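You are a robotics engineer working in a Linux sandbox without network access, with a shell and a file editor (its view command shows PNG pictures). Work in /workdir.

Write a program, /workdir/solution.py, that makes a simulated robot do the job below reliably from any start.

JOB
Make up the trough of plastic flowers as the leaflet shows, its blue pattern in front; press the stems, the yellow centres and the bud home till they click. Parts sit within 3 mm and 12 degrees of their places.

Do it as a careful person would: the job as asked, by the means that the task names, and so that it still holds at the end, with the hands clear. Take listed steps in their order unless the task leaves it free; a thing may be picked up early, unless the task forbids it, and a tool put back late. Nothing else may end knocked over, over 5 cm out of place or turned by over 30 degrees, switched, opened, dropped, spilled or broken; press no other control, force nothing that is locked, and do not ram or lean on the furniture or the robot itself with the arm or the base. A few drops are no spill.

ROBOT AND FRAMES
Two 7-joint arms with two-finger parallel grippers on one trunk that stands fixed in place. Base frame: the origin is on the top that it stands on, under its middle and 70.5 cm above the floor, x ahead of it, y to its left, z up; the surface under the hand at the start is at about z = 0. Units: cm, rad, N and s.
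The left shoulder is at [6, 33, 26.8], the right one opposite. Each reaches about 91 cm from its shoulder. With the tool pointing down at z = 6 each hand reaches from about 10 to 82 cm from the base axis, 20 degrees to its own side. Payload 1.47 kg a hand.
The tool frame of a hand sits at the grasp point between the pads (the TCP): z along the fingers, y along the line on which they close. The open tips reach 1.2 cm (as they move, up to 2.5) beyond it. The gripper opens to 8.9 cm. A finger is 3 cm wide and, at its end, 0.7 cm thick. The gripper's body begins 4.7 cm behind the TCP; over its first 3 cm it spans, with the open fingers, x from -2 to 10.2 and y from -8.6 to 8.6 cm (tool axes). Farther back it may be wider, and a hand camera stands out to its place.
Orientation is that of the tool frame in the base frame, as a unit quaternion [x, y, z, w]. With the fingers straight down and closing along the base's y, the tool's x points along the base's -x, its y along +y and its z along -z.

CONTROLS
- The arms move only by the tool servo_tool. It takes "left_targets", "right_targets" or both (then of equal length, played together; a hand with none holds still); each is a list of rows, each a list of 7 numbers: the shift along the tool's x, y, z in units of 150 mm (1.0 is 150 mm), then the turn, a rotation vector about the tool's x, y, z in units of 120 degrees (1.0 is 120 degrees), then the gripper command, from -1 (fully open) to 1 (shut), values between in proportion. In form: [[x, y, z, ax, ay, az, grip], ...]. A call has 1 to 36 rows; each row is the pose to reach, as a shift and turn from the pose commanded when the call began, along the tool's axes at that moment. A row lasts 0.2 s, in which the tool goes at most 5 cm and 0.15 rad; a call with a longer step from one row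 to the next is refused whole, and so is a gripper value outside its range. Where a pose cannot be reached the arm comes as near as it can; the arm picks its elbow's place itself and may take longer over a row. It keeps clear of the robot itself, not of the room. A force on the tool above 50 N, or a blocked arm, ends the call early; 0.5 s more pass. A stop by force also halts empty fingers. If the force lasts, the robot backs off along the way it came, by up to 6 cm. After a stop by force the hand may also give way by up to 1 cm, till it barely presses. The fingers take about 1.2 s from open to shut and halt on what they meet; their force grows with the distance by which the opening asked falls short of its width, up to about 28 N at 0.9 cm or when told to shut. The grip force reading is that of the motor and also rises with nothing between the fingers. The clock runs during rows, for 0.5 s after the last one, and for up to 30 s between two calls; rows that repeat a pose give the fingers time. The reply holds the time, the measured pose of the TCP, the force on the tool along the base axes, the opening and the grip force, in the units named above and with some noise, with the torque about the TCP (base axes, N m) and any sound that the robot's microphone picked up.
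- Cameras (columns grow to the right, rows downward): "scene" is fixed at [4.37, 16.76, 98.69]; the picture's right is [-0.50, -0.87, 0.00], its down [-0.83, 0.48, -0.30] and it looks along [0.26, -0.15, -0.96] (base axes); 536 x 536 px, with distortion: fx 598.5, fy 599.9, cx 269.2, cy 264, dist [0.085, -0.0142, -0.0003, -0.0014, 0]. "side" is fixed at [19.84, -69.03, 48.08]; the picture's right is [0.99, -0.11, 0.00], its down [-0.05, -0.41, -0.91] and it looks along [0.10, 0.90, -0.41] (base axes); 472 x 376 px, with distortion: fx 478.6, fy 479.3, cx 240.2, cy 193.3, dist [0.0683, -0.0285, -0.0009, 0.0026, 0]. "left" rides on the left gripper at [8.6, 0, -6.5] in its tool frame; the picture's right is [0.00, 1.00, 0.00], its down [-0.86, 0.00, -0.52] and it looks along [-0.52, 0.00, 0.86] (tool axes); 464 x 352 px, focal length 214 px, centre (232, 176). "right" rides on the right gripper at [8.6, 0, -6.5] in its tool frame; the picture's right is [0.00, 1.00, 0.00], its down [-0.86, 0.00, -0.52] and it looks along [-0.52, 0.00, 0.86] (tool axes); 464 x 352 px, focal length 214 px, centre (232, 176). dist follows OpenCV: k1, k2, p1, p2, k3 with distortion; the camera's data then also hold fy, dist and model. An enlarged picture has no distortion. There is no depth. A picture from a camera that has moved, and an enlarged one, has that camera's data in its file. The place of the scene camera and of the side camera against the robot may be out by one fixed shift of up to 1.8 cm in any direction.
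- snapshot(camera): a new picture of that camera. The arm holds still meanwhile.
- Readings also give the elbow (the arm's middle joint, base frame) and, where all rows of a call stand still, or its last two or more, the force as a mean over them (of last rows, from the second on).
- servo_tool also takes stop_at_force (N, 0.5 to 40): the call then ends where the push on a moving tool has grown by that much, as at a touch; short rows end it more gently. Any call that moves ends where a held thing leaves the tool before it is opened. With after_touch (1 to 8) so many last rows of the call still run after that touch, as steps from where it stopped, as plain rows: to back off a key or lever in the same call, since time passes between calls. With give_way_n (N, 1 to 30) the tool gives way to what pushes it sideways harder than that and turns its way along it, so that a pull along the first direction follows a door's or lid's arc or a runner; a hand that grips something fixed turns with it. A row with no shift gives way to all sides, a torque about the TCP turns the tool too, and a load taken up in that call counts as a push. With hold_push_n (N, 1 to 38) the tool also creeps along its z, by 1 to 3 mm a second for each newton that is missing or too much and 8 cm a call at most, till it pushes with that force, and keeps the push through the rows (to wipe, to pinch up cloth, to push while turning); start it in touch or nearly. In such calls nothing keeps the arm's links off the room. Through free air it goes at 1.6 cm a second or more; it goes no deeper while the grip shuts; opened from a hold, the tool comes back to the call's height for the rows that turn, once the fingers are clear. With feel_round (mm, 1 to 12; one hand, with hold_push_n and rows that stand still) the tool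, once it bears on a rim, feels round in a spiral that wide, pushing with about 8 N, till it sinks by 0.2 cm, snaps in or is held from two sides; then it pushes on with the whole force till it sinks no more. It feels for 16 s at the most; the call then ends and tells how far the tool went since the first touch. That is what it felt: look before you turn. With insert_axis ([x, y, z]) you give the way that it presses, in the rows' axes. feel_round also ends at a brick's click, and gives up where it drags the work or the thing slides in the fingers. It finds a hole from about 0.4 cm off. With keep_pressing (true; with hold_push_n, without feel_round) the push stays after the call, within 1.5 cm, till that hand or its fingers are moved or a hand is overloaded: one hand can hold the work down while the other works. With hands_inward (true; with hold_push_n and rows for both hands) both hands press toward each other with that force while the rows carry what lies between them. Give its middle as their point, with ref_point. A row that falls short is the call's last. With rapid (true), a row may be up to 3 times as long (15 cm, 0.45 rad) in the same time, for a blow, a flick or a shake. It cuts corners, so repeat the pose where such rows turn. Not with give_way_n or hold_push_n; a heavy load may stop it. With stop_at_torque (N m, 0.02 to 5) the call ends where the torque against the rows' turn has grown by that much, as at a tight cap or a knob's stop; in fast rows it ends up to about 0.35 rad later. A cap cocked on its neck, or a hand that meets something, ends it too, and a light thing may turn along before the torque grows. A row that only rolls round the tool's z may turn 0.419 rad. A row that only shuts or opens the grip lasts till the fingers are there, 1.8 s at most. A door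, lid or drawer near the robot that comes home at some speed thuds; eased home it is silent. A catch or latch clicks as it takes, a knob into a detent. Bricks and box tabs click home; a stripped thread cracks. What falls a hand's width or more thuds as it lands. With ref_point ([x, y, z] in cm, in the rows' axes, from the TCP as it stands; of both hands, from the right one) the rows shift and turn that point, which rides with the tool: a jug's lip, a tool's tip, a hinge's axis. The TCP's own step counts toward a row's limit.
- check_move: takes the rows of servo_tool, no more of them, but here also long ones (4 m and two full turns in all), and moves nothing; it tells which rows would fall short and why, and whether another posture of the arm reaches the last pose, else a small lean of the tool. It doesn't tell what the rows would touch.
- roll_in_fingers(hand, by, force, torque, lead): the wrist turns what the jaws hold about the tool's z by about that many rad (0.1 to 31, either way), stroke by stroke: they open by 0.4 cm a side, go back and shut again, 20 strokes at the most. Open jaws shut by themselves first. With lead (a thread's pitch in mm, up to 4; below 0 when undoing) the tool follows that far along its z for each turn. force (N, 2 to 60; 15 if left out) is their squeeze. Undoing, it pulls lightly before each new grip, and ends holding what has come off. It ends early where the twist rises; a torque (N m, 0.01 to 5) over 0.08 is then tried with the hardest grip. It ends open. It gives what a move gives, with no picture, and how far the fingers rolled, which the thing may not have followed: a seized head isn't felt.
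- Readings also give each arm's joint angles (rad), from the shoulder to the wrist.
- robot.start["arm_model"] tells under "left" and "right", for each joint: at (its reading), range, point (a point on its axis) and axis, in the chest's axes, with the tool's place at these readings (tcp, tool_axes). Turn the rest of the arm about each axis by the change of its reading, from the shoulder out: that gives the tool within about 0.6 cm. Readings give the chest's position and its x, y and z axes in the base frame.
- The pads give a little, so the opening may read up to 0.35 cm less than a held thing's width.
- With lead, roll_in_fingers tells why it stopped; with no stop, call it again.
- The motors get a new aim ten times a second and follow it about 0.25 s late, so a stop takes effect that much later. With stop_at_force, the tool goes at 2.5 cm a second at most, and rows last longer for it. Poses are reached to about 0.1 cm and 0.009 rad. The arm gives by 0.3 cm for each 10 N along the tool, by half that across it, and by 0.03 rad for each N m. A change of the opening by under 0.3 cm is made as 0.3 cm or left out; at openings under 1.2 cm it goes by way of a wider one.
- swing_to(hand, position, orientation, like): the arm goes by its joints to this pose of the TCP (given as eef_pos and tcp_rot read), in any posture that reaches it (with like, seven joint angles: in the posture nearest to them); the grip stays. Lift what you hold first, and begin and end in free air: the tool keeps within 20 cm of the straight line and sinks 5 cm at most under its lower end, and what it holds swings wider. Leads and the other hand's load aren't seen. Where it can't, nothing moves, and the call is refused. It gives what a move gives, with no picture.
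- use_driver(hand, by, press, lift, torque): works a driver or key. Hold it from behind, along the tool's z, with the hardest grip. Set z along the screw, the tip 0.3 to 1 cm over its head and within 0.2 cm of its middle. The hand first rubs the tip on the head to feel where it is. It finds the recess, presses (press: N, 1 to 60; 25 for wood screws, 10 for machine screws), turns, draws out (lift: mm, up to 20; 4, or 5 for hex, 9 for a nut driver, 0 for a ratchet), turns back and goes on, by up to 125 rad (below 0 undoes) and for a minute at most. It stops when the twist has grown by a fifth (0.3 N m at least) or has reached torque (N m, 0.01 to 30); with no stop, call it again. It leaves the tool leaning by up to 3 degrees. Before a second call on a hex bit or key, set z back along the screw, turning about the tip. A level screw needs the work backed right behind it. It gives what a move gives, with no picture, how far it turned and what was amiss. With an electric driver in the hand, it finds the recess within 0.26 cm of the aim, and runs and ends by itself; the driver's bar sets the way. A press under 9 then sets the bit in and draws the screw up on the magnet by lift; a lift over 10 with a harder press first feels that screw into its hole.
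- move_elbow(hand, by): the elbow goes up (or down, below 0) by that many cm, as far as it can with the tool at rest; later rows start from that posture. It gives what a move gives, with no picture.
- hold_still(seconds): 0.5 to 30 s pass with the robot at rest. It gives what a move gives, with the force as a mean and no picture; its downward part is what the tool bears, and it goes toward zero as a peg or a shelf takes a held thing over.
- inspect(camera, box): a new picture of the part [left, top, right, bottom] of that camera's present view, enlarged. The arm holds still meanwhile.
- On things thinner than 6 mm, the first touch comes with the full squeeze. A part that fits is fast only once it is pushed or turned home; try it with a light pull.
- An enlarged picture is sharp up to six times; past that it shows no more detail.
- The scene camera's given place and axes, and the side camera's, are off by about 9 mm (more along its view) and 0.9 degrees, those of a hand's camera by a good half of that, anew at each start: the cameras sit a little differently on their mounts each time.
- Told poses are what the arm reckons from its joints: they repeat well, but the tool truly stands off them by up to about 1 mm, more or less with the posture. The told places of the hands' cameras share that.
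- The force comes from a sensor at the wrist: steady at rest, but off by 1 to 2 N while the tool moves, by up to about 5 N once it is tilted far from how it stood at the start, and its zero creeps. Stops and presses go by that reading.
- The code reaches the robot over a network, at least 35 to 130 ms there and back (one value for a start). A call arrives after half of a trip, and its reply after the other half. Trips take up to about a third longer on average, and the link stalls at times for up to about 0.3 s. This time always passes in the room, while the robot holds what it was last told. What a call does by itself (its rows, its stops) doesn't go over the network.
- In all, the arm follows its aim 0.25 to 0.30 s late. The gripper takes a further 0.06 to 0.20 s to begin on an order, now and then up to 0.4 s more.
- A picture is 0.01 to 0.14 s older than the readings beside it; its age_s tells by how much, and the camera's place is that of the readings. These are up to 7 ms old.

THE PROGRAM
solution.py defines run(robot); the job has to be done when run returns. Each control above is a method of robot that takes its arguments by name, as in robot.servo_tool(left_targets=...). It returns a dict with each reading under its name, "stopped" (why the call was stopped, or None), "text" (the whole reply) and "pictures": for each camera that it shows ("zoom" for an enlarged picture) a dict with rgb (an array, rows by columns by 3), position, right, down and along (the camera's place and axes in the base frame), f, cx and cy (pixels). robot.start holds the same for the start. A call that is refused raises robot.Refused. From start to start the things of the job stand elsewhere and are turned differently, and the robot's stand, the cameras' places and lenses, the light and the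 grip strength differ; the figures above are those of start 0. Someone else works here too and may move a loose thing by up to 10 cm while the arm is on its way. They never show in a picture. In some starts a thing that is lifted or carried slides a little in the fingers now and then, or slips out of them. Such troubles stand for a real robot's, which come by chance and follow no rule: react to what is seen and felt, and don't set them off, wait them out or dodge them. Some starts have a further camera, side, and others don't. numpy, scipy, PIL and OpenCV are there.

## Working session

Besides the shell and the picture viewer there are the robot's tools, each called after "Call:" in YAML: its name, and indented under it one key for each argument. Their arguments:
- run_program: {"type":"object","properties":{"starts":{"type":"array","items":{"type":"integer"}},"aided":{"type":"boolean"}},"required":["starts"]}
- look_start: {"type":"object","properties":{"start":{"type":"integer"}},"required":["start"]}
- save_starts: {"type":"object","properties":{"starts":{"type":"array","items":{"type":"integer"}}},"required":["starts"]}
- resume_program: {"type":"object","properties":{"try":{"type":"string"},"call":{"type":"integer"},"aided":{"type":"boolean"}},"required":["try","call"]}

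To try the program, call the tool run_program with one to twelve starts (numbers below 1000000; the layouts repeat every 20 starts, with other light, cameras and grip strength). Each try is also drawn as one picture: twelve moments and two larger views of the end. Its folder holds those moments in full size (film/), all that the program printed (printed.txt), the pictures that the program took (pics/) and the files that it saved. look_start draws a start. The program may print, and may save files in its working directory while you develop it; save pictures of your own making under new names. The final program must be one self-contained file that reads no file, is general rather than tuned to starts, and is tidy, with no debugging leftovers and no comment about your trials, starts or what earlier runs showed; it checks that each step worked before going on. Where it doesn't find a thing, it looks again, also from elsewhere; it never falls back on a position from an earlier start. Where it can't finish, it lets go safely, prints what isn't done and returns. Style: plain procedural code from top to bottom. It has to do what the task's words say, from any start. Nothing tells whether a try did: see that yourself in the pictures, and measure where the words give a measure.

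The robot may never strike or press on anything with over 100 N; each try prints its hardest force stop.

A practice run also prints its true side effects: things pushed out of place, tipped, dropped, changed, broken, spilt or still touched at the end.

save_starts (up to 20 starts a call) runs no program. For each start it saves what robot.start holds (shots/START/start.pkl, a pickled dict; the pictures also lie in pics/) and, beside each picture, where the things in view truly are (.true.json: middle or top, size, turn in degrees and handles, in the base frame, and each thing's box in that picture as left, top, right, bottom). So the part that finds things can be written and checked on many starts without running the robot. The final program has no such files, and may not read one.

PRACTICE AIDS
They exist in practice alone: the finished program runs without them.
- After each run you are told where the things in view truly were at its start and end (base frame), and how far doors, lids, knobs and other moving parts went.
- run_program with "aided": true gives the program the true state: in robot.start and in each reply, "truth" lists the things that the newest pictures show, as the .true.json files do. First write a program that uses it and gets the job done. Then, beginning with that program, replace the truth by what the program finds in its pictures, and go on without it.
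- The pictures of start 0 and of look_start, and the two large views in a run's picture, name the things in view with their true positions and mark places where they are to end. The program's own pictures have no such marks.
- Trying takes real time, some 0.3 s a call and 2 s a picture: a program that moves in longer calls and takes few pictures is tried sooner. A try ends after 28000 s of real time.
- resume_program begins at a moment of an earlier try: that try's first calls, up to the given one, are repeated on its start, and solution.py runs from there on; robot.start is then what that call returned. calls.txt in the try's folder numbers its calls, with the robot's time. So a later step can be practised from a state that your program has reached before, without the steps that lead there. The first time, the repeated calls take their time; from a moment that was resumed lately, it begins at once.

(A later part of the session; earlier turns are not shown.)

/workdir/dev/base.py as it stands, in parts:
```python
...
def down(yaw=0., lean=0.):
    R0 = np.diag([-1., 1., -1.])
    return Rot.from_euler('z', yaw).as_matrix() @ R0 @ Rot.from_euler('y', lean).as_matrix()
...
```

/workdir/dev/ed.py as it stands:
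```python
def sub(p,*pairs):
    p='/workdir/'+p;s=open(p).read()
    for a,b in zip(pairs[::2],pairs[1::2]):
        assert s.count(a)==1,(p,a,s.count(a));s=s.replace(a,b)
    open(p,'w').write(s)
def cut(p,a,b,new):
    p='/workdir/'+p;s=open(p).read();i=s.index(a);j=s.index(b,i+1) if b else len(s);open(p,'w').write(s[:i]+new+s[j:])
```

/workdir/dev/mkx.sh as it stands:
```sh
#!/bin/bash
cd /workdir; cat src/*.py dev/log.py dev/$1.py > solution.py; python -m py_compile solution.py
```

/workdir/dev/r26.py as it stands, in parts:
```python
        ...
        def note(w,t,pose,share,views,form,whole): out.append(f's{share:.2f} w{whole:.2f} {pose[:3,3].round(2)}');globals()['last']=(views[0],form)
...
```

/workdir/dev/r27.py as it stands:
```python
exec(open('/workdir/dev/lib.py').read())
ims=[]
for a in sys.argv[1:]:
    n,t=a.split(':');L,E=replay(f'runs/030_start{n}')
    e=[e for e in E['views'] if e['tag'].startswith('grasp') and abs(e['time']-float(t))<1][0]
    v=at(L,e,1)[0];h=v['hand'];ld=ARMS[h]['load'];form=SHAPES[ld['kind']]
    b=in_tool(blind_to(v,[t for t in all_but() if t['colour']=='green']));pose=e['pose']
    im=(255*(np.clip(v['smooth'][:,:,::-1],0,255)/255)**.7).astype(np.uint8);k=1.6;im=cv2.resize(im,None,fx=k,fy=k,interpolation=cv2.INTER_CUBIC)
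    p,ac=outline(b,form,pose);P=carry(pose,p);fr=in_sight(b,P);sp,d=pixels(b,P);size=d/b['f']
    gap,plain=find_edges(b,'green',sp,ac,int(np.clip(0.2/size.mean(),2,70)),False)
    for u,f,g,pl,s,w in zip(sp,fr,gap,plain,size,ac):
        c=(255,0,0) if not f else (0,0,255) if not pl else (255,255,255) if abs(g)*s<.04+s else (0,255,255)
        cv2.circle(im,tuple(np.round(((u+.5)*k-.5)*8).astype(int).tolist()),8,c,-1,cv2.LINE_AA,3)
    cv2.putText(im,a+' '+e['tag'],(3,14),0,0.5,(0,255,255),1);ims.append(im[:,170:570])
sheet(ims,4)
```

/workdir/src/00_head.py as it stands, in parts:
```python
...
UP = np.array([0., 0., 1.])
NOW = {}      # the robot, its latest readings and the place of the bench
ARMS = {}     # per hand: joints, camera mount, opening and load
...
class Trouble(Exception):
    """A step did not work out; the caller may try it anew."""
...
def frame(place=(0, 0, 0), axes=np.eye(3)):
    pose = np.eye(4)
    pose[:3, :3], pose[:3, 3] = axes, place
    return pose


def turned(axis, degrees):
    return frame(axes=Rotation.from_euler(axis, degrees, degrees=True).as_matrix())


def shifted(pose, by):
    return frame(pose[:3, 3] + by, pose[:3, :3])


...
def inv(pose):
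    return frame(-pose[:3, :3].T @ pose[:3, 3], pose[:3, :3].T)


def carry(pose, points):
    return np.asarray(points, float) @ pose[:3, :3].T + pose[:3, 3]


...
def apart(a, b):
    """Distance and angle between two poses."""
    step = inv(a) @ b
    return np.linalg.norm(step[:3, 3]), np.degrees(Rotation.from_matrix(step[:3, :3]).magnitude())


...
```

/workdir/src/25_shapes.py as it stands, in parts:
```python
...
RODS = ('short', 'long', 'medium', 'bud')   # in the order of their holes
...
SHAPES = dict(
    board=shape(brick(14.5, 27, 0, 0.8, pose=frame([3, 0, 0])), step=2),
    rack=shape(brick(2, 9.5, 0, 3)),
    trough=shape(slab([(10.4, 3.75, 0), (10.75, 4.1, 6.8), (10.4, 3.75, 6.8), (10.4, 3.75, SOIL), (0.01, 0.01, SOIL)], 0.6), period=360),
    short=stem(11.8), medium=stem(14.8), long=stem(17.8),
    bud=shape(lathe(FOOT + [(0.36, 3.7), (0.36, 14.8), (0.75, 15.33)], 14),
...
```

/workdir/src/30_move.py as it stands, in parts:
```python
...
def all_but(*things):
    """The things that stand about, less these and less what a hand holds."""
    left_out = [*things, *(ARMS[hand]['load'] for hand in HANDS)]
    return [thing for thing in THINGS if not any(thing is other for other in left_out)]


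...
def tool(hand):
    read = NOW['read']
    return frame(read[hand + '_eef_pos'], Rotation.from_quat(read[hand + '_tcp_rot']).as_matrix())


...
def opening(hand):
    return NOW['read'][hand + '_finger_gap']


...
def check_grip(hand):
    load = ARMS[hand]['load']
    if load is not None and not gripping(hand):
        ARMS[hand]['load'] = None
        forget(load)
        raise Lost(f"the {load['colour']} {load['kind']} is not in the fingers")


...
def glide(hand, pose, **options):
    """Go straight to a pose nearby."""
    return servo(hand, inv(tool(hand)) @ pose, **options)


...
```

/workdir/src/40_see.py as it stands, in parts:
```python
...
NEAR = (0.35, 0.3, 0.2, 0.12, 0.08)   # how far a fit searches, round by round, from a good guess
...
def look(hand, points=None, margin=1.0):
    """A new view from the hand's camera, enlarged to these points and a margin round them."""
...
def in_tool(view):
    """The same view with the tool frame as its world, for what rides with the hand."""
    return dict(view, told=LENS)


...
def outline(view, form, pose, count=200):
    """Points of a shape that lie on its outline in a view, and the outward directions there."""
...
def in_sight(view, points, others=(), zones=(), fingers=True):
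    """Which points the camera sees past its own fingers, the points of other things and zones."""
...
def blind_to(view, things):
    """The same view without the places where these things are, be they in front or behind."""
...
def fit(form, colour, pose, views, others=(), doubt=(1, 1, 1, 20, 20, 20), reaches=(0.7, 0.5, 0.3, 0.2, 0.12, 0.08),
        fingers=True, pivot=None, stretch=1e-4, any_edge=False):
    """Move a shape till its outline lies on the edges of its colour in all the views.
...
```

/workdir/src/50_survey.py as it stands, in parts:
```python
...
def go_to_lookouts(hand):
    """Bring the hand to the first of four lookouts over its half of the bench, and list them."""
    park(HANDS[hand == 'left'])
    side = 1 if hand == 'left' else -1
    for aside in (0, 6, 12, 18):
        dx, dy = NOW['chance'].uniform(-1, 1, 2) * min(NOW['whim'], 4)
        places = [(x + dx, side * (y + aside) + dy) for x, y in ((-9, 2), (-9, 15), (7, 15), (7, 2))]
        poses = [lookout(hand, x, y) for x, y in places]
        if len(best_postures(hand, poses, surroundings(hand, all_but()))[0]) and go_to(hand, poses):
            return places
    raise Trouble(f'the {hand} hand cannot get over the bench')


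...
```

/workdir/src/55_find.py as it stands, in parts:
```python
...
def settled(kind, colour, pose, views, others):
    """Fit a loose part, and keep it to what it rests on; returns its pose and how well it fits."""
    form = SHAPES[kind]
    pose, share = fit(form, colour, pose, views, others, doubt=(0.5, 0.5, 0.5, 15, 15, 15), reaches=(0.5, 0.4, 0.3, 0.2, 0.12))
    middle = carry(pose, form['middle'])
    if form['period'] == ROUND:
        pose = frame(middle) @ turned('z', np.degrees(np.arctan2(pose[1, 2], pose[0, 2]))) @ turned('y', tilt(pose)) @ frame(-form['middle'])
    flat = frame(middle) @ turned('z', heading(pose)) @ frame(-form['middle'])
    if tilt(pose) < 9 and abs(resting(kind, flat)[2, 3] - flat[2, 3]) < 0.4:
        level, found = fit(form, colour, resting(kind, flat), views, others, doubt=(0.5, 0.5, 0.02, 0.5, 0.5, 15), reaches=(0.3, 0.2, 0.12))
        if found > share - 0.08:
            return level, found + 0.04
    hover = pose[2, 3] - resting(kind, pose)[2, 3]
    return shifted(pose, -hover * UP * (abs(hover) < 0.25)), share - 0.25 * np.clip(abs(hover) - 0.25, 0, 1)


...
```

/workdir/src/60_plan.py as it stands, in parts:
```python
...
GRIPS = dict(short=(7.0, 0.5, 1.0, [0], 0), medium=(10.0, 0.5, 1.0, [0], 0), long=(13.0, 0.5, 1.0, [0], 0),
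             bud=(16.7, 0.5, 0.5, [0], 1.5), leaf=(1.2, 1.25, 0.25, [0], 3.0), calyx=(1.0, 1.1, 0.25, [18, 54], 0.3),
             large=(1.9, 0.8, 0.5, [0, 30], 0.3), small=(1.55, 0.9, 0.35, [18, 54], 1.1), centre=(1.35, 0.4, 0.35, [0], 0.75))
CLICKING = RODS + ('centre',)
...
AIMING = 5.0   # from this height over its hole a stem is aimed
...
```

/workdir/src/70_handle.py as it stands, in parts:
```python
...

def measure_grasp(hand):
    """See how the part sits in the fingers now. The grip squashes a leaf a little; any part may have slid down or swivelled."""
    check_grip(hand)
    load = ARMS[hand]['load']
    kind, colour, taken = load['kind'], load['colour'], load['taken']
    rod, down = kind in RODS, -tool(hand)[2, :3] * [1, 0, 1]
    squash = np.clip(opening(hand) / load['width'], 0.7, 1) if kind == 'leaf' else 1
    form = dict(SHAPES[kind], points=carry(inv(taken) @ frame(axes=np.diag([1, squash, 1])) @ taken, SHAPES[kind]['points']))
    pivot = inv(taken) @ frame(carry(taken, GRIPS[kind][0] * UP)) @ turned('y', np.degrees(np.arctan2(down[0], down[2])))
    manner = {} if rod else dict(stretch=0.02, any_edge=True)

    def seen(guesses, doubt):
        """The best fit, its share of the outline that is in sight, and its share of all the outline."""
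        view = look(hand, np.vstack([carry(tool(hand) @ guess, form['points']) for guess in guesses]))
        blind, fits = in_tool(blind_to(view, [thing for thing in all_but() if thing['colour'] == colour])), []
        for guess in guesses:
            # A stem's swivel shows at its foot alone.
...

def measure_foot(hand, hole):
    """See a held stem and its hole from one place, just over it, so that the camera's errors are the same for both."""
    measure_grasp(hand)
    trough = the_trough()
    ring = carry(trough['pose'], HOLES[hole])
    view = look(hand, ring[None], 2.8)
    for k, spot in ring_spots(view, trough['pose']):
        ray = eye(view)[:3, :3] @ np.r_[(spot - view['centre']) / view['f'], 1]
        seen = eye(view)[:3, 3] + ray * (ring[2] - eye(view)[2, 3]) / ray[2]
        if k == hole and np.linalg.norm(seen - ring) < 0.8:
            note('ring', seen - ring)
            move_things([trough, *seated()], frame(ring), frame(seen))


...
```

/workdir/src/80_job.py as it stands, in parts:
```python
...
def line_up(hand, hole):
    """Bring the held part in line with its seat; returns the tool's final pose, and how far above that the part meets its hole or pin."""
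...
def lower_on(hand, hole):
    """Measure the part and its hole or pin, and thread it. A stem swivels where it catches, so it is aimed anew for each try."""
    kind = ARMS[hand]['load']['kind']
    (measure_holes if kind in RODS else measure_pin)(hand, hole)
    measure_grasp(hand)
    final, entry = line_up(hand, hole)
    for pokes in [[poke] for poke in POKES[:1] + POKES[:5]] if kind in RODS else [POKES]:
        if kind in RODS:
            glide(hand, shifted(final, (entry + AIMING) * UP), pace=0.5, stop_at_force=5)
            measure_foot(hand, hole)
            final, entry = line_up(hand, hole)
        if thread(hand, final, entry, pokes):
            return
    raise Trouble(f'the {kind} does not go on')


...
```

View /workdir/dev/v.png

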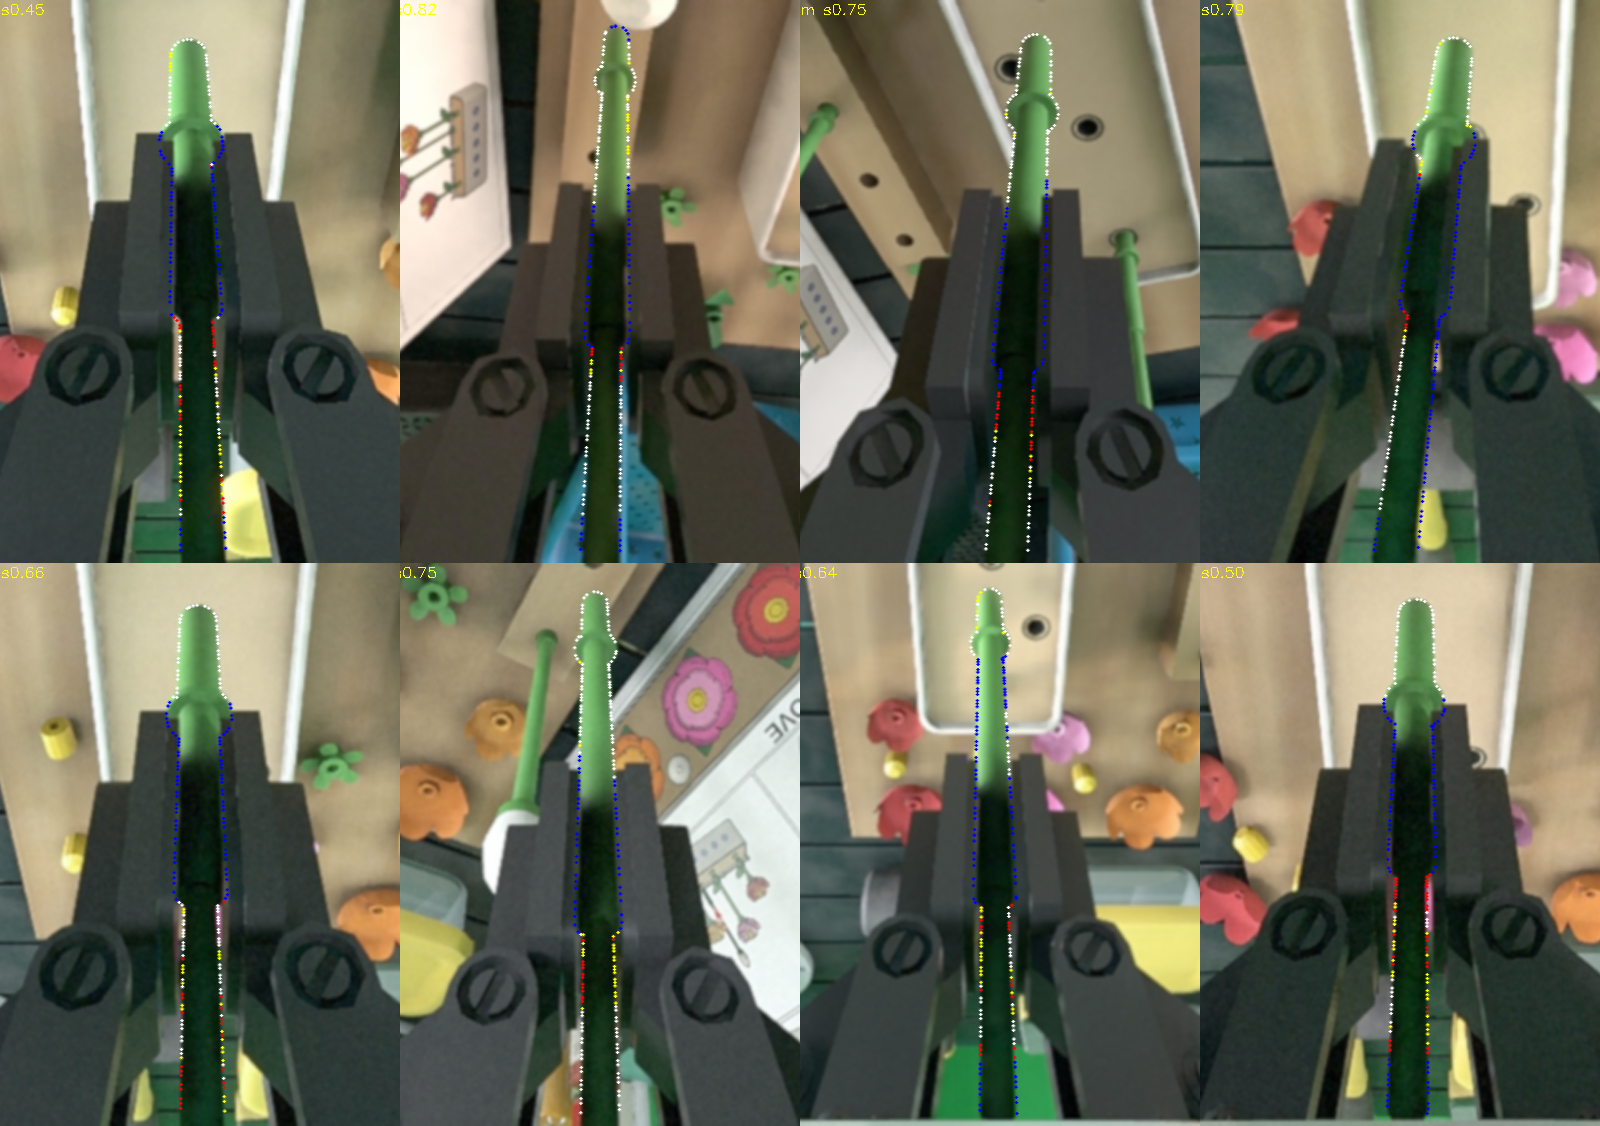

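```bash
cd /workdir; export OMP_NUM_THREADS=1 OPENBLAS_NUM_THREADS=1; python - <<'E'
exec(open('dev/ed.py').read())
sub('src/70_handle.py',"""    form = dict(SHAPES[kind], points=carry(inv(taken) @ frame(axes=np.diag([1, squash, 1])) @ taken, SHAPES[kind]['points']))
""","""    form = SHAPES[kind]
    lit = (form['points'][form['edges'], 2].min(1) < GRIPS[kind][0]) | (not rod)   # a stem's pin is in the fingers' shade
    form = dict(form, points=carry(inv(taken) @ frame(axes=np.diag([1, squash, 1])) @ taken, form['points']),
                edges=form['edges'][lit], beside=form['beside'][lit])
""")
E
(python dev/r26.py short,medium,long 60 61 62 63 64 65 66 67 68 69 70 71 > /tmp/a.txt &  python dev/r26.py leaf,calyx,large,small,centre 60 61 63 64 65 67 69 > /tmp/b.txt; wait); grep -E "w0.[0-7]|not in|s.*s.*s.*w.*w" /tmp/a.txt | cut -c1-190 | head -40; wc -l /tmp/a.txt /tmp/b.txt; grep -E "not in|\|.* s.* s" /tmp/b.txt | cut -c1-190 | head -50
```

```text
584 short was s0.45 [-0.04 -0.01  7.93] | s0.88 w0.88 [-0.05 -0.01  7.97] s0.81 w0.86 [-0.42  0.02  8.6 ] => d [-0.03 -0.02  0.03]
662 medium was s0.86 [-0.07 -0.01 11.  ] | s0.77 w0.86 [-0.07  0.   10.97] s0.85 w0.86 [-0.91 -0.04 11.82] => d [-0.14  0.    0.03]
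893 long was s0.82 [ 0.01  0.05 13.92] | s0.84 w0.85 [-0.03  0.03 13.94] s0.76 w0.84 [-0.09  0.03 14.  ] => d [-0.02  0.08  0.02]
925 long was s0.61 [-0.02  0.   13.96] | s0.79 w0.73 [-0.04  0.03 13.98] s0.81 w0.74 [-1.41  0.01 15.95] => d [-0.03 -0.03  0.02]
452 short was s0.85 [0.05 0.04 8.05] | s0.91 w0.76 [0.05 0.04 8.05] s0.91 w0.83 [-0.01  0.06  8.1 ] => d [0.04 0.02 0.  ]
474 short was s0.79 [ 0.06 -0.04  8.04] | s0.80 w0.80 [ 0.01 -0.04  8.11] s0.83 w0.90 [0.43 0.02 7.38] => d [ 0.38 -0.02 -0.67]
547 medium was s0.81 [-0.03  0.   11.07] | s0.76 w0.73 [-0.02  0.01 11.07] s0.71 w0.84 [-0.52 -0.09 11.88] => d [-0.54 -0.12  0.83]
604 long was s0.79 [-0.14  0.04 13.96] | s0.90 w0.83 [-0.15  0.04 13.95] s0.90 w0.84 [-0.02  0.06 13.66] => d [-0.03  0.    0.02]
629 long was s0.70 [-0.13 -0.07 13.92] | s0.74 w0.64 [-0.17 -0.04 13.96] s0.80 w0.67 [-1.44 -0.16 15.78] => d [-0.01 -0.08  0.  ]
469 short was s0.79 [ 2.43 -0.04  7.8 ] | s0.78 w0.48 [ 2.56 -0.03  7.72] s0.95 w0.50 [2.51 0.09 7.72] => d [ 0.02 -0.    0.06]
1591 long was s0.92 [-0.12 -0.08 13.88] | s0.93 w0.92 [-0.15 -0.07 13.91] s0.92 w0.92 [-0.14 -0.05 13.89] => d [-0.08 -0.05 -0.01]
665 long was s0.79 [ 0.12  0.02 14.05] | s0.84 w0.77 [ 0.12  0.02 14.05] s0.85 w0.85 [-0.42  0.01 15.24] => d [-0.52 -0.04  1.2 ]
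685 long was s0.97 [ 0.1  -0.05 14.07] | s0.93 w0.93 [-0.63 -0.03 15.24] s1.00 w1.00 [-0.16 -0.03 14.56] => d [ 0.26 -0.04 -0.68]
637 medium was s0.85 [-0.04  0.03 10.99] | s0.78 w0.77 [-0.05  0.02 10.99] s0.77 w0.79 [-0.31  0.02 11.5 ] => d [-0.07  0.04  0.04]
719 long was s0.64 [ 0.1  -0.02 13.97] | s0.93 w0.85 [ 0.09 -0.01 13.99] s0.87 w0.86 [ 0.29 -0.03 13.49] => d [-0.02 -0.04  0.04]
556 short was s0.84 [-0.04 -0.01  8.01] | s0.86 w0.82 [-0.   -0.01  7.94] s0.78 w0.82 [-0.91 -0.    8.39] => d [-0.03 -0.03  0.03]
614 medium was s0.88 [-0.05  0.06 11.02] | s0.80 w0.80 [-0.06  0.06 11.02] s0.80 w0.82 [-0.05  0.06 11.05] => d [-0.08  0.07  0.02]
722 long was s0.89 [-0.07 -0.01 14.05] | s0.80 w0.81 [-0.06 -0.   14.03] s0.89 w0.91 [-1.49 -0.01 16.01] => d [-1.49 -0.06  2.01]
667 short was s0.91 [-0.05  0.06  7.94] | s0.90 w0.90 [-0.07  0.06  7.95] s0.96 w0.93 [-0.2   0.06  8.17] => d [-0.05  0.05 -0.02]
492 short was s0.94 [-0.1  -0.01  7.96] | s0.87 w0.87 [-0.08 -0.04  7.94] s1.00 w0.98 [-0.17  0.    8.06] => d [-0.12  0.03  0.12]
   84 /tmp/a.txt
  244 /tmp/b.txt
  328 total
1415 large was s0.77 [-0.    0.04  3.12] | s0.78 w0.77 [-0.    0.05  3.11] s0.91 w0.92 [-0.19  0.01  3.32] => d [-0.18  0.02  0.24]
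1134 leaf was s0.67 [1.29 0.01 2.88] | s0.80 w0.68 [1.29 0.01 2.86] s1.00 w1.00 [1.29 0.   2.72] => d [ 0.02  0.   -0.16]
2900 small was s0.83 [0.05 0.02 3.57] | s0.83 w0.83 [0.04 0.03 3.58] s0.96 w0.91 [-0.22  0.03  3.84] => d [-0.27 -0.02  0.23]
1231 calyx was s0.62 [1.15 0.01 2.71] | s0.61 w0.67 [1.15 0.01 2.71] s0.88 w0.90 [1.28 0.01 2.69] => d [ 0.09 -0.12 -0.09]
```

```bash
cd /workdir; export OMP_NUM_THREADS=1 OPENBLAS_NUM_THREADS=1; grep -n -E "==|^(547|665|722|474|629|925|662|637) " /tmp/a.txt | cut -c1-20 | tr '\n' ';'; sed -i "s/form=SHAPES\[ld\['kind'\]\]/form=SHAPES[ld['kind']];lit=form['points'][form['edges'],2].min(1)<5;form=dict(form,edges=form['edges'][lit],beside=form['beside'][lit])/; s/k=1.6/k=3.4/; s/ims.append(im\[:,170:570\])/ims.append(im[:560,590:990])/" dev/r27.py; python dev/r27.py 63:547 66:665 68:722 63:474 63:629 62:925 60:662 67:637
```

```text
1:== 60;5:662 medium was s0.;6:722 long was s0.97;8:== 61;15:== 62;21:925 long was s0.6;22:== 63;24:474 short was s0.;26:547 medium was s0;28:629 long was s0.7;29:== 64;36:== 65;43:== 66;48:665 long was s0.7;50:== 67;54:637 medium was s0;57:== 68;63:722 long was s0.8;64:== 69;71:== 70;78:== 71;
```

View /workdir/dev/v.png

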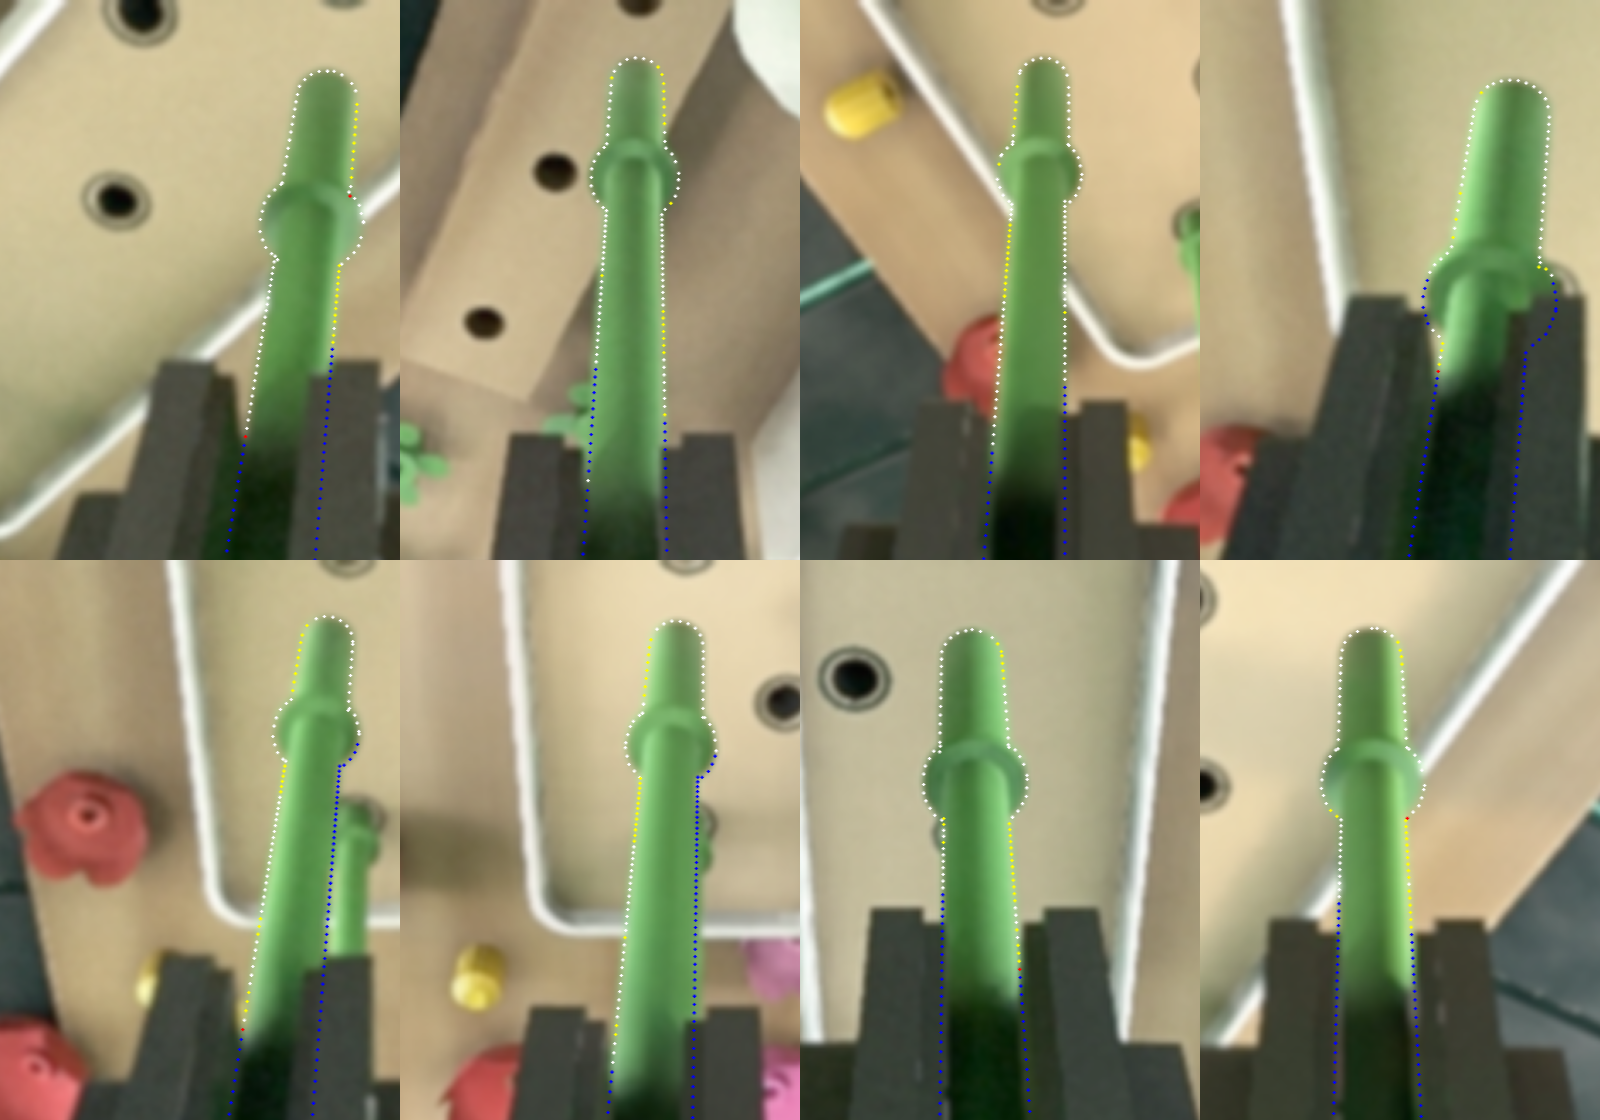

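```bash
cd /workdir; export OMP_NUM_THREADS=1 OPENBLAS_NUM_THREADS=1; python - <<'E'
exec(open('dev/ed.py').read())
sub('src/70_handle.py',"""    lit = (form['points'][form['edges'], 2].min(1) < GRIPS[kind][0]) | (not rod)   # a stem's pin is in the fingers' shade
""","""    # Of a stem only the rims below the fingers count: its long edges look the same however far it has slid.
    ends = form['points'][form['edges'], 2]
    telling = (np.ptp(ends, axis=1) < 0.6) & (ends.min(1) < GRIPS[kind][0]) | (not rod)
""","edges=form['edges'][lit], beside=form['beside'][lit])","edges=form['edges'][telling], beside=form['beside'][telling])")
E
(python dev/r26.py short,medium,long 60 61 62 63 64 65 66 67 68 69 70 71 > /tmp/a.txt &  python dev/r26.py bud 60 61 62 63 64 65 66 67 68 69 70 71 > /tmp/b.txt; wait); grep -E "not in|\|.* s.* s|d .*[0 ]\.[2-9]" /tmp/a.txt /tmp/b.txt -h | cut -c1-170 | sed 's/was s[0-9.]*//' | head -70
```

```text
722 long  [-0.08 -0.08 13.95] | s0.89 w0.89 [-0.09 -0.07 13.95] s0.96 w0.96 [-0.39 -0.06 14.62] => d [-0.31  0.02  0.69]
901 long  [ 0.    0.06 13.97] | s0.93 w0.93 [-0.03  0.03 13.98] s0.88 w0.92 [-0.22 -0.01 14.43] => d [-0.04  0.02  0.02]
452 short  [0.05 0.04 8.05] | s0.90 w0.80 [0.06 0.04 8.04] s0.89 w0.80 [0.03 0.02 8.08] => d [ 0.04  0.02 -0.01]
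940 medium  [-0.09  0.03 11.05] | s0.91 w0.89 [-0.12  0.03 11.1 ] s0.94 w0.91 [-0.03  0.03 10.89] => d [-0.06  0.01  0.1 ]
1591 long  [-0.12 -0.08 13.88] | s0.85 w0.86 [-0.16 -0.02 13.94] s0.92 w0.92 [-0.19 -0.02 13.99] => d [-0.08 -0.    0.01]
665 long  [ 0.12  0.02 14.05] | s0.88 w0.88 [ 0.1  -0.01 14.07] s0.96 w0.96 [ 0.06 -0.01 14.12] => d [-0.04 -0.06  0.08]
637 medium  [-0.04  0.03 10.99] | s0.90 w0.87 [-0.09  0.01 11.05] s0.96 w0.97 [-0.08  0.02 11.04] => d [-0.1   0.03  0.09]
556 short  [-0.04 -0.01  8.01] | s0.89 w0.89 [0.02 0.   7.91] s0.94 w1.00 [ 0.03 -0.    7.9 ] => d [-0.03 -0.    0.02]
737 long  [-0.01 -0.04 14.05] | s0.92 w0.92 [-0.03 -0.04 14.08] s0.92 w1.00 [-0.34 -0.06 14.77] => d [-0.34 -0.05  0.74]
669 long  [-0.06 -0.03 14.  ] | s0.93 w0.93 [-0.08 -0.02 14.06] s0.96 w0.96 [-0.26 -0.02 14.47] => d [-0.02 -0.05  0.03]
2070 bud  [-0.01 -0.06 18.14] | s1.00 w1.00 [-0.02 -0.06 18.14] => d [ 0.02 -0.04 -0.03]
2089 bud  [ 0.24 -0.03 18.15] | s0.82 w0.74 [-0.02 -0.1  18.16] s0.87 w0.82 [ 0.01 -0.09 18.13] => d [ 0.03 -0.03 -0.01]
2809 bud  [ 0.13 -0.01 18.25] | s0.96 w0.98 [ 0.12 -0.01 18.26] => d [0.05 0.01 0.01]
2826 bud  [ 0.85 -0.   18.23] | s1.00 w0.80 [ 0.13 -0.03 18.27] => d [ 0.   -0.02  0.01]
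2907 bud  [-0.51  0.23 18.38] | s0.88 w0.69 [ 0.12  0.07 18.22] s1.00 w0.83 [ 2.09  0.06 18.02] => d [ 1.96  0.09 -0.25]
2158 bud  [ 0.09 -0.   18.07] | s1.00 w0.98 [ 0.08  0.01 18.07] => d [ 0.01  0.02 -0.1 ]
2177 bud  [ 0.11  0.05 18.09] | s1.00 w0.93 [ 0.06  0.02 18.1 ] => d [-0.02  0.02  0.03]
2131 bud  [ 0.12 -0.01 18.2 ] | s0.98 w0.98 [ 0.11 -0.01 18.2 ] => d [ 0.06  0.06 -0.02]
2150 bud  [ 0.58  0.   18.18] | s0.96 w0.81 [ 0.11 -0.02 18.22] => d [ 0.   -0.01  0.01]
2322 bud  [-0.59  0.33 18.17] | s1.00 w0.59 [ 0.1   0.01 18.14] => d [-0.01  0.04 -0.08]
2500 bud  [-1.29  0.78 18.06] | s0.81 w0.53 [ 0.09  0.1  18.04] s0.71 w0.62 [ 2.05  0.15 17.83] => d [ 1.94  0.14 -0.31]
2693 bud  [-3.01  1.54 17.82] | s0.77 w0.74 [ 2.03  0.28 17.76] s0.95 w0.93 [-3.28  1.57 18.01] => d [-5.32  1.42  0.18]
3201 bud  [-0.05 -0.02 18.13] | s0.98 w0.98 [-0.06 -0.03 18.13] => d [ 0.01  0.03 -0.04]
3218 bud  [-0.06 -0.02 18.12] | s0.96 w0.94 [-0.06 -0.01 18.12] => d [-0.    0.02 -0.01]
2449 bud  [ 0.05  0.04 18.21] | s0.98 w0.98 [ 0.04  0.04 18.21] => d [ 0.06 -0.08 -0.01]
2471 bud  [ 0.12  0.08 18.21] | s0.94 w0.83 [ 0.04  0.06 18.21] => d [ 0.    0.02 -0.  ]
2322 bud  [ 0.02  0.1  18.16] | s0.98 w0.98 [ 0.02  0.1  18.16] => d [-0.01  0.01 -0.04]
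2339 bud  [-0.02  0.09 18.19] | s0.98 w0.98 [-0.01  0.08 18.17] => d [-0.03 -0.02  0.01]
2249 bud  [ 0.09  0.02 18.14] | s0.90 w0.92 [ 0.09  0.03 18.13] s1.00 w0.98 [ 0.1   0.03 18.11] => d [ 0.12  0.05 -0.04]
2266 bud  [ 0.37  0.1  18.2 ] | s0.97 w0.77 [ 0.1   0.04 18.19] => d [0.01 0.01 0.05]
2348 bud  [-1.41  1.28 18.02] | s0.94 w0.52 [ 0.08  0.16 18.02] => d [-0.02  0.12 -0.16]
2540 bud  [-3.59  1.99 17.56] | s0.67 w0.49 [ 0.06  0.31 17.59] s0.64 w0.59 [ 1.46  0.38 17.43] => d [ 1.38  0.22 -0.59]
2137 bud  [ 0.09 -0.02 18.23] | s1.00 w1.00 [ 0.08 -0.03 18.23] => d [ 0.01 -0.01 -0.  ]
2154 bud  [-1.14 -1.02 18.07] | s0.78 w0.56 [ 0.07 -0.15 18.14] s0.81 w0.71 [ 2.   -0.15 17.97] => d [ 1.92 -0.13 -0.27]
2747 bud  [ 0.03  0.14 18.22] | s0.98 w0.98 [ 0.04  0.13 18.21] => d [ 0.1   0.02 -0.01]
2769 bud  [ 0.    0.11 18.21] | s1.00 w0.98 [ 0.01  0.11 18.22] => d [-0.03 -0.02  0.  ]
2846 bud  [ 0.72 -0.15 18.19] | s0.84 w0.77 [ 0.38 -0.14 18.23] s1.00 w1.00 [ 1.23 -0.2  18.16] => d [ 1.22 -0.31 -0.05]
3014 bud  [ 0.36 -0.6  18.25] | s0.90 w0.89 [ 1.77 -0.53 18.11] s1.00 w1.00 [ 2.29 -0.68 18.  ] => d [ 1.06 -0.48 -0.16]
3188 bud  [-0.2   0.1  18.21] | s0.23 w0.14 [ 2.3  -0.59 17.99] s0.00 w0.26 [ 0.26 -0.68 18.17] the green bud is not in the fingers as it should be => d [0. 0. 0
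3301 bud  [-0.1   0.1  18.22] | s0.00 w0.00 [ 2.29 -0.68 18.  ] s0.24 w0.26 [-0.23 -0.54 18.62] the green bud is not in the fingers as it should be => d [0. 0. 0
3406 bud  [-0.46  0.01 18.39] | s0.00 w0.00 [ 2.29 -0.68 18.  ] s0.00 w0.00 [ 2.29 -0.68 18.  ] the green bud is not in the fingers as it should be => d [0. 0. 0
3517 bud  [-3.99  1.82 17.56] | s0.00 w0.00 [ 2.29 -0.68 18.  ] s0.00 w0.00 [ 2.29 -0.68 18.  ] the green bud is not in the fingers as it should be => d [0. 0. 0
2410 bud  [ 0.02 -0.18 18.25] | s0.94 w0.94 [ 0.06 -0.16 18.25] => d [ 0.08 -0.06  0.03]
2430 bud  [-0.88 -0.13 18.3 ] | s0.97 w0.84 [ 0.07 -0.17 18.25] => d [ 0.01 -0.    0.01]
2513 bud  [ 0.52  0.31 18.25] | s0.64 w0.52 [ 0.08 -0.09 18.27] s1.00 w1.00 [ 0.5   0.33 18.33] => d [0.44 0.49 0.08]
2708 bud  [ 0.74  1.78 18.08] | s0.97 w0.55 [ 0.49  0.44 18.26] => d [-0.01  0.12 -0.07]
2898 bud  [-0.28  0.24 18.25] | s0.62 w0.49 [ 0.41  0.54 18.25] s0.89 w0.76 [-2.25  2.27 18.22] => d [-2.74  1.83 -0.03]
3083 bud  [ 5.14  2.28 16.9 ] | s0.68 w0.66 [-1.51  2.2  18.28] s0.75 w0.77 [ 0.58  2.24 18.28] => d [ 2.84 -0.03  0.06]
3268 bud  [ 5.78  2.43 16.66] | s0.76 w0.81 [ 1.45  2.43 18.13] s0.80 w0.83 [ 1.06  2.45 18.17] => d [ 0.86  0.19 -0.15]
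3448 bud  [ 6.21  2.22 16.51] | s0.00 w0.00 [ 1.45  2.43 18.13] s0.34 w0.38 [ 0.34 -0.59 18.28] the green bud is not in the fingers as it should be => d [0. 0. 0
1934 bud  [ 0.   -0.02 18.33] | s0.96 w0.96 [ 0.   -0.03 18.31] => d [ 0.1  -0.05  0.04]
1950 bud  [-0.59 -0.1  18.38] | s0.63 w0.58 [ 0.01 -0.02 18.35] s0.71 w0.65 [ 0.04 -0.03 18.32] => d [0.04 0.01 0.01]
2038 bud  [ 0.74  0.58 18.28] | s0.98 w0.98 [ 0.73  0.58 18.27] => d [ 0.69  0.6  -0.05]
```

```bash
cd /workdir; export OMP_NUM_THREADS=1 OPENBLAS_NUM_THREADS=1; python - <<'E'
exec(open('dev/ed.py').read())
cut('src/70_handle.py','def measure_grasp(hand):','def measure_foot(hand, hole):','''def held_shapes(hand):
    """The held part's shape, which the grip squashes a little if it is a leaf; and the same with only those edges that tell how it sits.

    Of a stem, the pin is in the fingers' shade, and the long edges look the same however far it has slid.
    """
    load = ARMS[hand]['load']
    kind, form = load['kind'], SHAPES[load['kind']]
    squash = np.clip(opening(hand) / load['width'], 0.7, 1) if kind == 'leaf' else 1
    points = carry(inv(load['taken']) @ frame(axes=np.diag([1, squash, 1])) @ load['taken'], form['points'])
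    ends = form['points'][form['edges'], 2] * (kind in RODS)
    lit = ends.min(1) < GRIPS[kind][0]
    return [dict(form, points=points, edges=form['edges'][keep], beside=form['beside'][keep]) for keep in (lit, lit & (np.ptp(ends, axis=1) < 0.6))]


def measure_grasp(hand):
    """See how the part sits in the fingers now. It may have slid down or swivelled."""
    check_grip(hand)
    load = ARMS[hand]['load']
    kind, colour, taken = load['kind'], load['colour'], load['taken']
    (form, telling), rod, down = held_shapes(hand), kind in RODS, -tool(hand)[2, :3] * [1, 0, 1]
    pivot = inv(taken) @ frame(carry(taken, GRIPS[kind][0] * UP)) @ turned('y', np.degrees(np.arctan2(down[0], down[2])))
    manner = {} if rod else dict(stretch=0.02, any_edge=True)

    def seen(guesses, doubt):
        """The best fit, its share of the outline that is in sight, and its share of all the outline."""
        view = look(hand, np.vstack([carry(tool(hand) @ guess, form['points']) for guess in guesses]))
        blind, fits = in_tool(blind_to(view, [thing for thing in all_but() if thing['colour'] == colour])), []
        for guess in guesses:
            swivel_shows = not rod or in_sight(blind, carry(guess, form['points'][form['points'][:, 2] < 0.1])).mean() > 0.7
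            pose = fit(form, colour, guess, [blind], doubt=np.multiply(doubt, [1, 1, 1, 1, 1 if swivel_shows else 0.03, 1]),
                       pivot=pivot, reaches=(0.7, 0.5) * rod + NEAR[rod:], **manner)[0]
            fits.append([pose] + [fit(telling, colour, pose, [each], doubt=[0.001] * 6, reaches=NEAR[-2:], **manner)[1] for each in (blind, in_tool(view))])
        best = max(fits, key=lambda result: result[2])
        note('grasp', dict(load, pose=load['grasp']), best[0], best[1], [blind], form, best[2])
        return best

    sideways = 0.03 if kind in CLICKING else 0.1
    grasp, share, whole = seen([taken], (0.03, sideways, 0.1, 0.5, 3, 3) if rod else (0.01, sideways, 0.1, 0.5, 0.3, 8))
    if share < (0.75 if rod else 0.85) or rod and apart(grasp, taken)[0] > 0.25:
        drops = np.arange(-1.4, 6, 0.7) if kind in RODS[:3] else np.arange(0, 0.9 if rod else 1.7, 0.4)
        slides = product(drops, (0, -7, 7) if rod else (0, -15, 15, -30, 30, -50, 50))
        other = seen([taken @ pivot @ frame(drop * UP) @ turned('y', swivel) @ inv(pivot) for drop, swivel in slides],
                     (0.1, sideways, 0.3, 0.5, 4 if rod else 10, 8))
        if other[2] > whole + (0.12 if rod else 0.07) and other[1] > 0.75:
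            grasp, share, load['taken'] = other[0], other[1], other[0]
    if share < (0.25 if rod else 0.5):
        raise Trouble(f'the {colour} {kind} is not in the fingers as it should be')
    load['grasp'] = grasp if share > (0.5 if rod else 0.7) else taken
    if rod:
        load['taken'] = load['grasp']


''')
E
(python dev/r26.py short,medium,long 60 61 62 63 64 65 66 67 68 69 70 71 > /tmp/a.txt &  python dev/r26.py bud 60 61 62 63 64 65 66 67 68 69 70 71 > /tmp/b.txt; wait); grep -E "not in|\|.* s.* s|d .*[0 -]\.[2-9]" /tmp/a.txt /tmp/b.txt -h | cut -c1-170 | sed 's/was s[0-9.]*//' | head -70
```

```text
2070 bud  [-0.01 -0.06 18.14] | s1.00 w1.00 [-0.01 -0.06 18.15] => d [ 0.02 -0.04 -0.02]
2089 bud  [ 0.24 -0.03 18.15] | s0.82 w0.70 [-0.01 -0.03 18.15] => d [0.   0.04 0.01]
2809 bud  [ 0.13 -0.01 18.25] | s0.93 w0.94 [ 0.13 -0.01 18.25] => d [0.06 0.   0.01]
2826 bud  [ 0.85 -0.   18.23] | s1.00 w0.81 [ 0.14 -0.01 18.28] => d [0.01 0.   0.03]
2907 bud  [-0.51  0.23 18.38] | s0.91 w0.79 [ 0.12  0.34 18.21] s0.88 w0.80 [ 2.06  0.36 18.04] => d [-0.01  0.35 -0.07]
2158 bud  [ 0.09 -0.   18.07] | s1.00 w1.00 [ 0.09 -0.01 18.06] => d [ 0.01  0.01 -0.11]
2177 bud  [ 0.11  0.05 18.09] | s1.00 w0.93 [ 0.1   0.04 18.06] => d [0.01 0.05 0.  ]
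2131 bud  [ 0.12 -0.01 18.2 ] | s0.98 w0.98 [ 0.12 -0.01 18.19] => d [ 0.07  0.05 -0.03]
2150 bud  [ 0.58  0.   18.18] | s1.00 w0.79 [ 0.13  0.03 18.2 ] => d [0.01 0.04 0.  ]
2322 bud  [-0.59  0.33 18.17] | s0.96 w0.68 [ 0.12  0.32 18.13] s0.97 w0.82 [-1.83  0.3  18.06] => d [-1.95  0.27 -0.13]
2500 bud  [-1.29  0.78 18.06] | s1.00 w0.72 [-1.8   0.77 17.94] s0.94 w0.79 [-3.81  0.63 17.82] => d [ 0.02  0.47 -0.13]
2693 bud  [-3.01  1.54 17.82] | s0.98 w0.98 [-3.14  1.55 17.68] s0.98 w0.98 [-3.15  1.55 17.73] => d [-1.33  0.78 -0.25]
3201 bud  [-0.05 -0.02 18.13] | s0.98 w0.98 [-0.06 -0.02 18.13] => d [ 0.    0.04 -0.04]
3218 bud  [-0.06 -0.02 18.12] | s1.00 w1.00 [-0.06 -0.02 18.11] => d [-0.   -0.   -0.02]
2449 bud  [ 0.05  0.04 18.21] | s0.98 w0.98 [ 0.05  0.04 18.21] => d [ 0.07 -0.08 -0.01]
2471 bud  [ 0.12  0.08 18.21] | s0.92 w0.81 [ 0.05  0.07 18.21] => d [ 0.    0.03 -0.  ]
2322 bud  [ 0.02  0.1  18.16] | s1.00 w1.00 [ 0.02  0.1  18.16] => d [-0.01  0.01 -0.04]
2339 bud  [-0.02  0.09 18.19] | s0.98 w0.98 [-0.02  0.09 18.18] => d [-0.04 -0.02  0.02]
2249 bud  [ 0.09  0.02 18.14] | s0.95 w0.98 [ 0.09  0.03 18.14] => d [ 0.12  0.04 -0.03]
2266 bud  [ 0.37  0.1  18.2 ] | s0.97 w0.77 [ 0.1   0.09 18.2 ] => d [0.01 0.06 0.05]
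2348 bud  [-1.41  1.28 18.02] | s0.85 w0.67 [ 0.1   1.31 18.  ] s0.97 w0.79 [-1.81  1.26 17.89] => d [-0.    1.23 -0.19]
2540 bud  [-3.59  1.99 17.56] | s1.00 w1.00 [-3.26  2.12 17.35] s0.85 w0.85 [-3.19  2.15 17.38] => d [-3.35  0.81 -0.65]
2137 bud  [ 0.09 -0.02 18.23] | s1.00 w1.00 [ 0.09 -0.02 18.23] => d [ 0.02 -0.01 -0.01]
2154 bud  [-1.14 -1.02 18.07] | s0.93 w0.92 [ 0.06 -1.2  18.08] s0.91 w0.96 [ 0.06 -1.19 18.05] => d [-0.03 -1.18 -0.15]
2747 bud  [ 0.03  0.14 18.22] | s0.98 w0.98 [ 0.03  0.14 18.22] => d [0.09 0.03 0.  ]
2769 bud  [ 0.    0.11 18.21] | s1.00 w0.98 [ 0.02  0.11 18.22] => d [-0.01 -0.03 -0.01]
2846 bud  [ 0.72 -0.15 18.19] | s0.84 w0.78 [ 0.5  -0.14 18.22] s1.00 w1.00 [ 1.24 -0.21 18.21] => d [ 1.22 -0.32 -0.  ]
3014 bud  [ 0.36 -0.6  18.25] | s0.93 w0.93 [ 2.07 -0.66 18.1 ] s1.00 w1.00 [ 2.29 -0.67 18.05] => d [ 0.83 -0.44 -0.11]
3188 bud  [-0.2   0.1  18.21] | s0.00 w0.00 [ 2.07 -0.66 18.1 ] s0.00 w0.20 [ 0.02 -0.64 18.56] the green bud is not in the fingers as it should be => d [0. 0. 0
3301 bud  [-0.1   0.1  18.22] | s0.00 w0.00 [ 2.07 -0.77 18.12] s0.26 w0.26 [-0.22 -0.52 18.64] the green bud is not in the fingers as it should be => d [0. 0. 0
3406 bud  [-0.46  0.01 18.39] | s0.00 w0.00 [ 2.07 -0.66 18.1 ] s0.00 w0.00 [ 2.07 -0.66 18.1 ] the green bud is not in the fingers as it should be => d [0. 0. 0
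3517 bud  [-3.99  1.82 17.56] | s0.00 w0.00 [ 2.04 -0.55 17.81] s0.00 w0.00 [ 2.07 -0.66 18.1 ] the green bud is not in the fingers as it should be => d [0. 0. 0
2410 bud  [ 0.02 -0.18 18.25] | s0.94 w0.94 [ 0.06 -0.18 18.25] => d [ 0.08 -0.07  0.03]
2430 bud  [-0.88 -0.13 18.3 ] | s1.00 w0.70 [ 0.07 -0.09 18.25] => d [0.01 0.08 0.  ]
2513 bud  [ 0.52  0.31 18.25] | s0.67 w0.60 [ 0.07  0.32 18.27] s0.85 w0.77 [-1.88  0.42 18.21] => d [-1.95  0.51 -0.05]
2708 bud  [ 0.74  1.78 18.08] | s0.88 w0.80 [-1.65  1.72 18.08] s0.83 w0.84 [ 1.05  1.93 17.87] => d [ 0.24  1.3  -0.12]
2898 bud  [-0.28  0.24 18.25] | s0.86 w0.73 [-1.41  2.32 18.01] s0.92 w0.80 [-2.32  2.21 17.99] => d [ 0.23  0.6  -0.07]
3083 bud  [ 5.14  2.28 16.9 ] | s0.68 w0.68 [-0.56  2.22 18.03] s0.87 w0.87 [ 2.32  2.3  17.86] => d [ 3.74 -0.02 -0.15]
3268 bud  [ 5.78  2.43 16.66] | s0.97 w0.97 [ 1.88  2.42 17.9 ] s0.94 w0.94 [ 1.87  2.41 17.96] => d [-0.44  0.12  0.04]
3448 bud  [ 6.21  2.22 16.51] | s0.00 w0.00 [-0.9   3.51 17.74] s0.25 w0.25 [-0.93  3.3  18.1 ] the green bud is not in the fingers as it should be => d [0. 0. 0
1934 bud  [ 0.   -0.02 18.33] | s0.96 w0.96 [ 0.   -0.02 18.33] => d [ 0.1  -0.04  0.06]
1950 bud  [-0.59 -0.1  18.38] | s0.63 w0.58 [-0.   -0.05 18.39] s0.78 w0.70 [-0.01 -0.05 18.4 ] => d [-0.   -0.03  0.06]
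2038 bud  [ 0.74  0.58 18.28] | s1.00 w1.00 [ 0.76  0.58 18.3 ] s1.00 w1.00 [ 0.72  0.58 18.32] => d [ 0.76  0.62 -0.1 ]
```

```bash
cd /workdir; export OMP_NUM_THREADS=1 OPENBLAS_NUM_THREADS=1; python - <<'E'
exec(open('dev/ed.py').read())
sub('src/70_handle.py','''def measure_foot(hand, hole):
    """See a held stem and its hole from one place, just over it, so that the camera's errors are the same for both."""
    measure_grasp(hand)
''','''def measure_ring(hand, hole):
    """See the hole from just over it, past the held stem, so that the camera's errors are the same for both."""
''')
sub('src/80_job.py','''        if kind in RODS:
            glide(hand, shifted(final, (entry + AIMING) * UP), pace=0.5, stop_at_force=5)
            measure_foot(hand, hole)
            final, entry = line_up(hand, hole)
''','''        for height in (AIMING, 1.5) if kind in RODS else ():
            glide(hand, shifted(final, (entry + height) * UP), pace=0.5, stop_at_force=5)
            if height == AIMING:
                measure_ring(hand, hole)
            measure_grasp(hand)
            final, entry = line_up(hand, hole)
''')
sub('src/50_survey.py','''    for aside in (0, 6, 12, 18):
        dx, dy = NOW['chance'].uniform(-1, 1, 2) * min(NOW['whim'], 4)
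''','''    for aside, whim in product((0, 6, 12, 18), sorted({min(NOW['whim'], 4), 0}, reverse=True)):
        dx, dy = NOW['chance'].uniform(-1, 1, 2) * whim
''')
E
bash dev/mkx.sh t11; (python dev/dryplan.py 0 1 2 3 4 > /tmp/d1.txt 2>&1 & python dev/dryplan.py 7 8 10 16 12 > /tmp/d2.txt 2>&1; wait); cat /tmp/d1.txt /tmp/d2.txt
```

```text
Still running in the background as job /tmp/bash_jobs.1000/d03895536004 (pid 12183).
```

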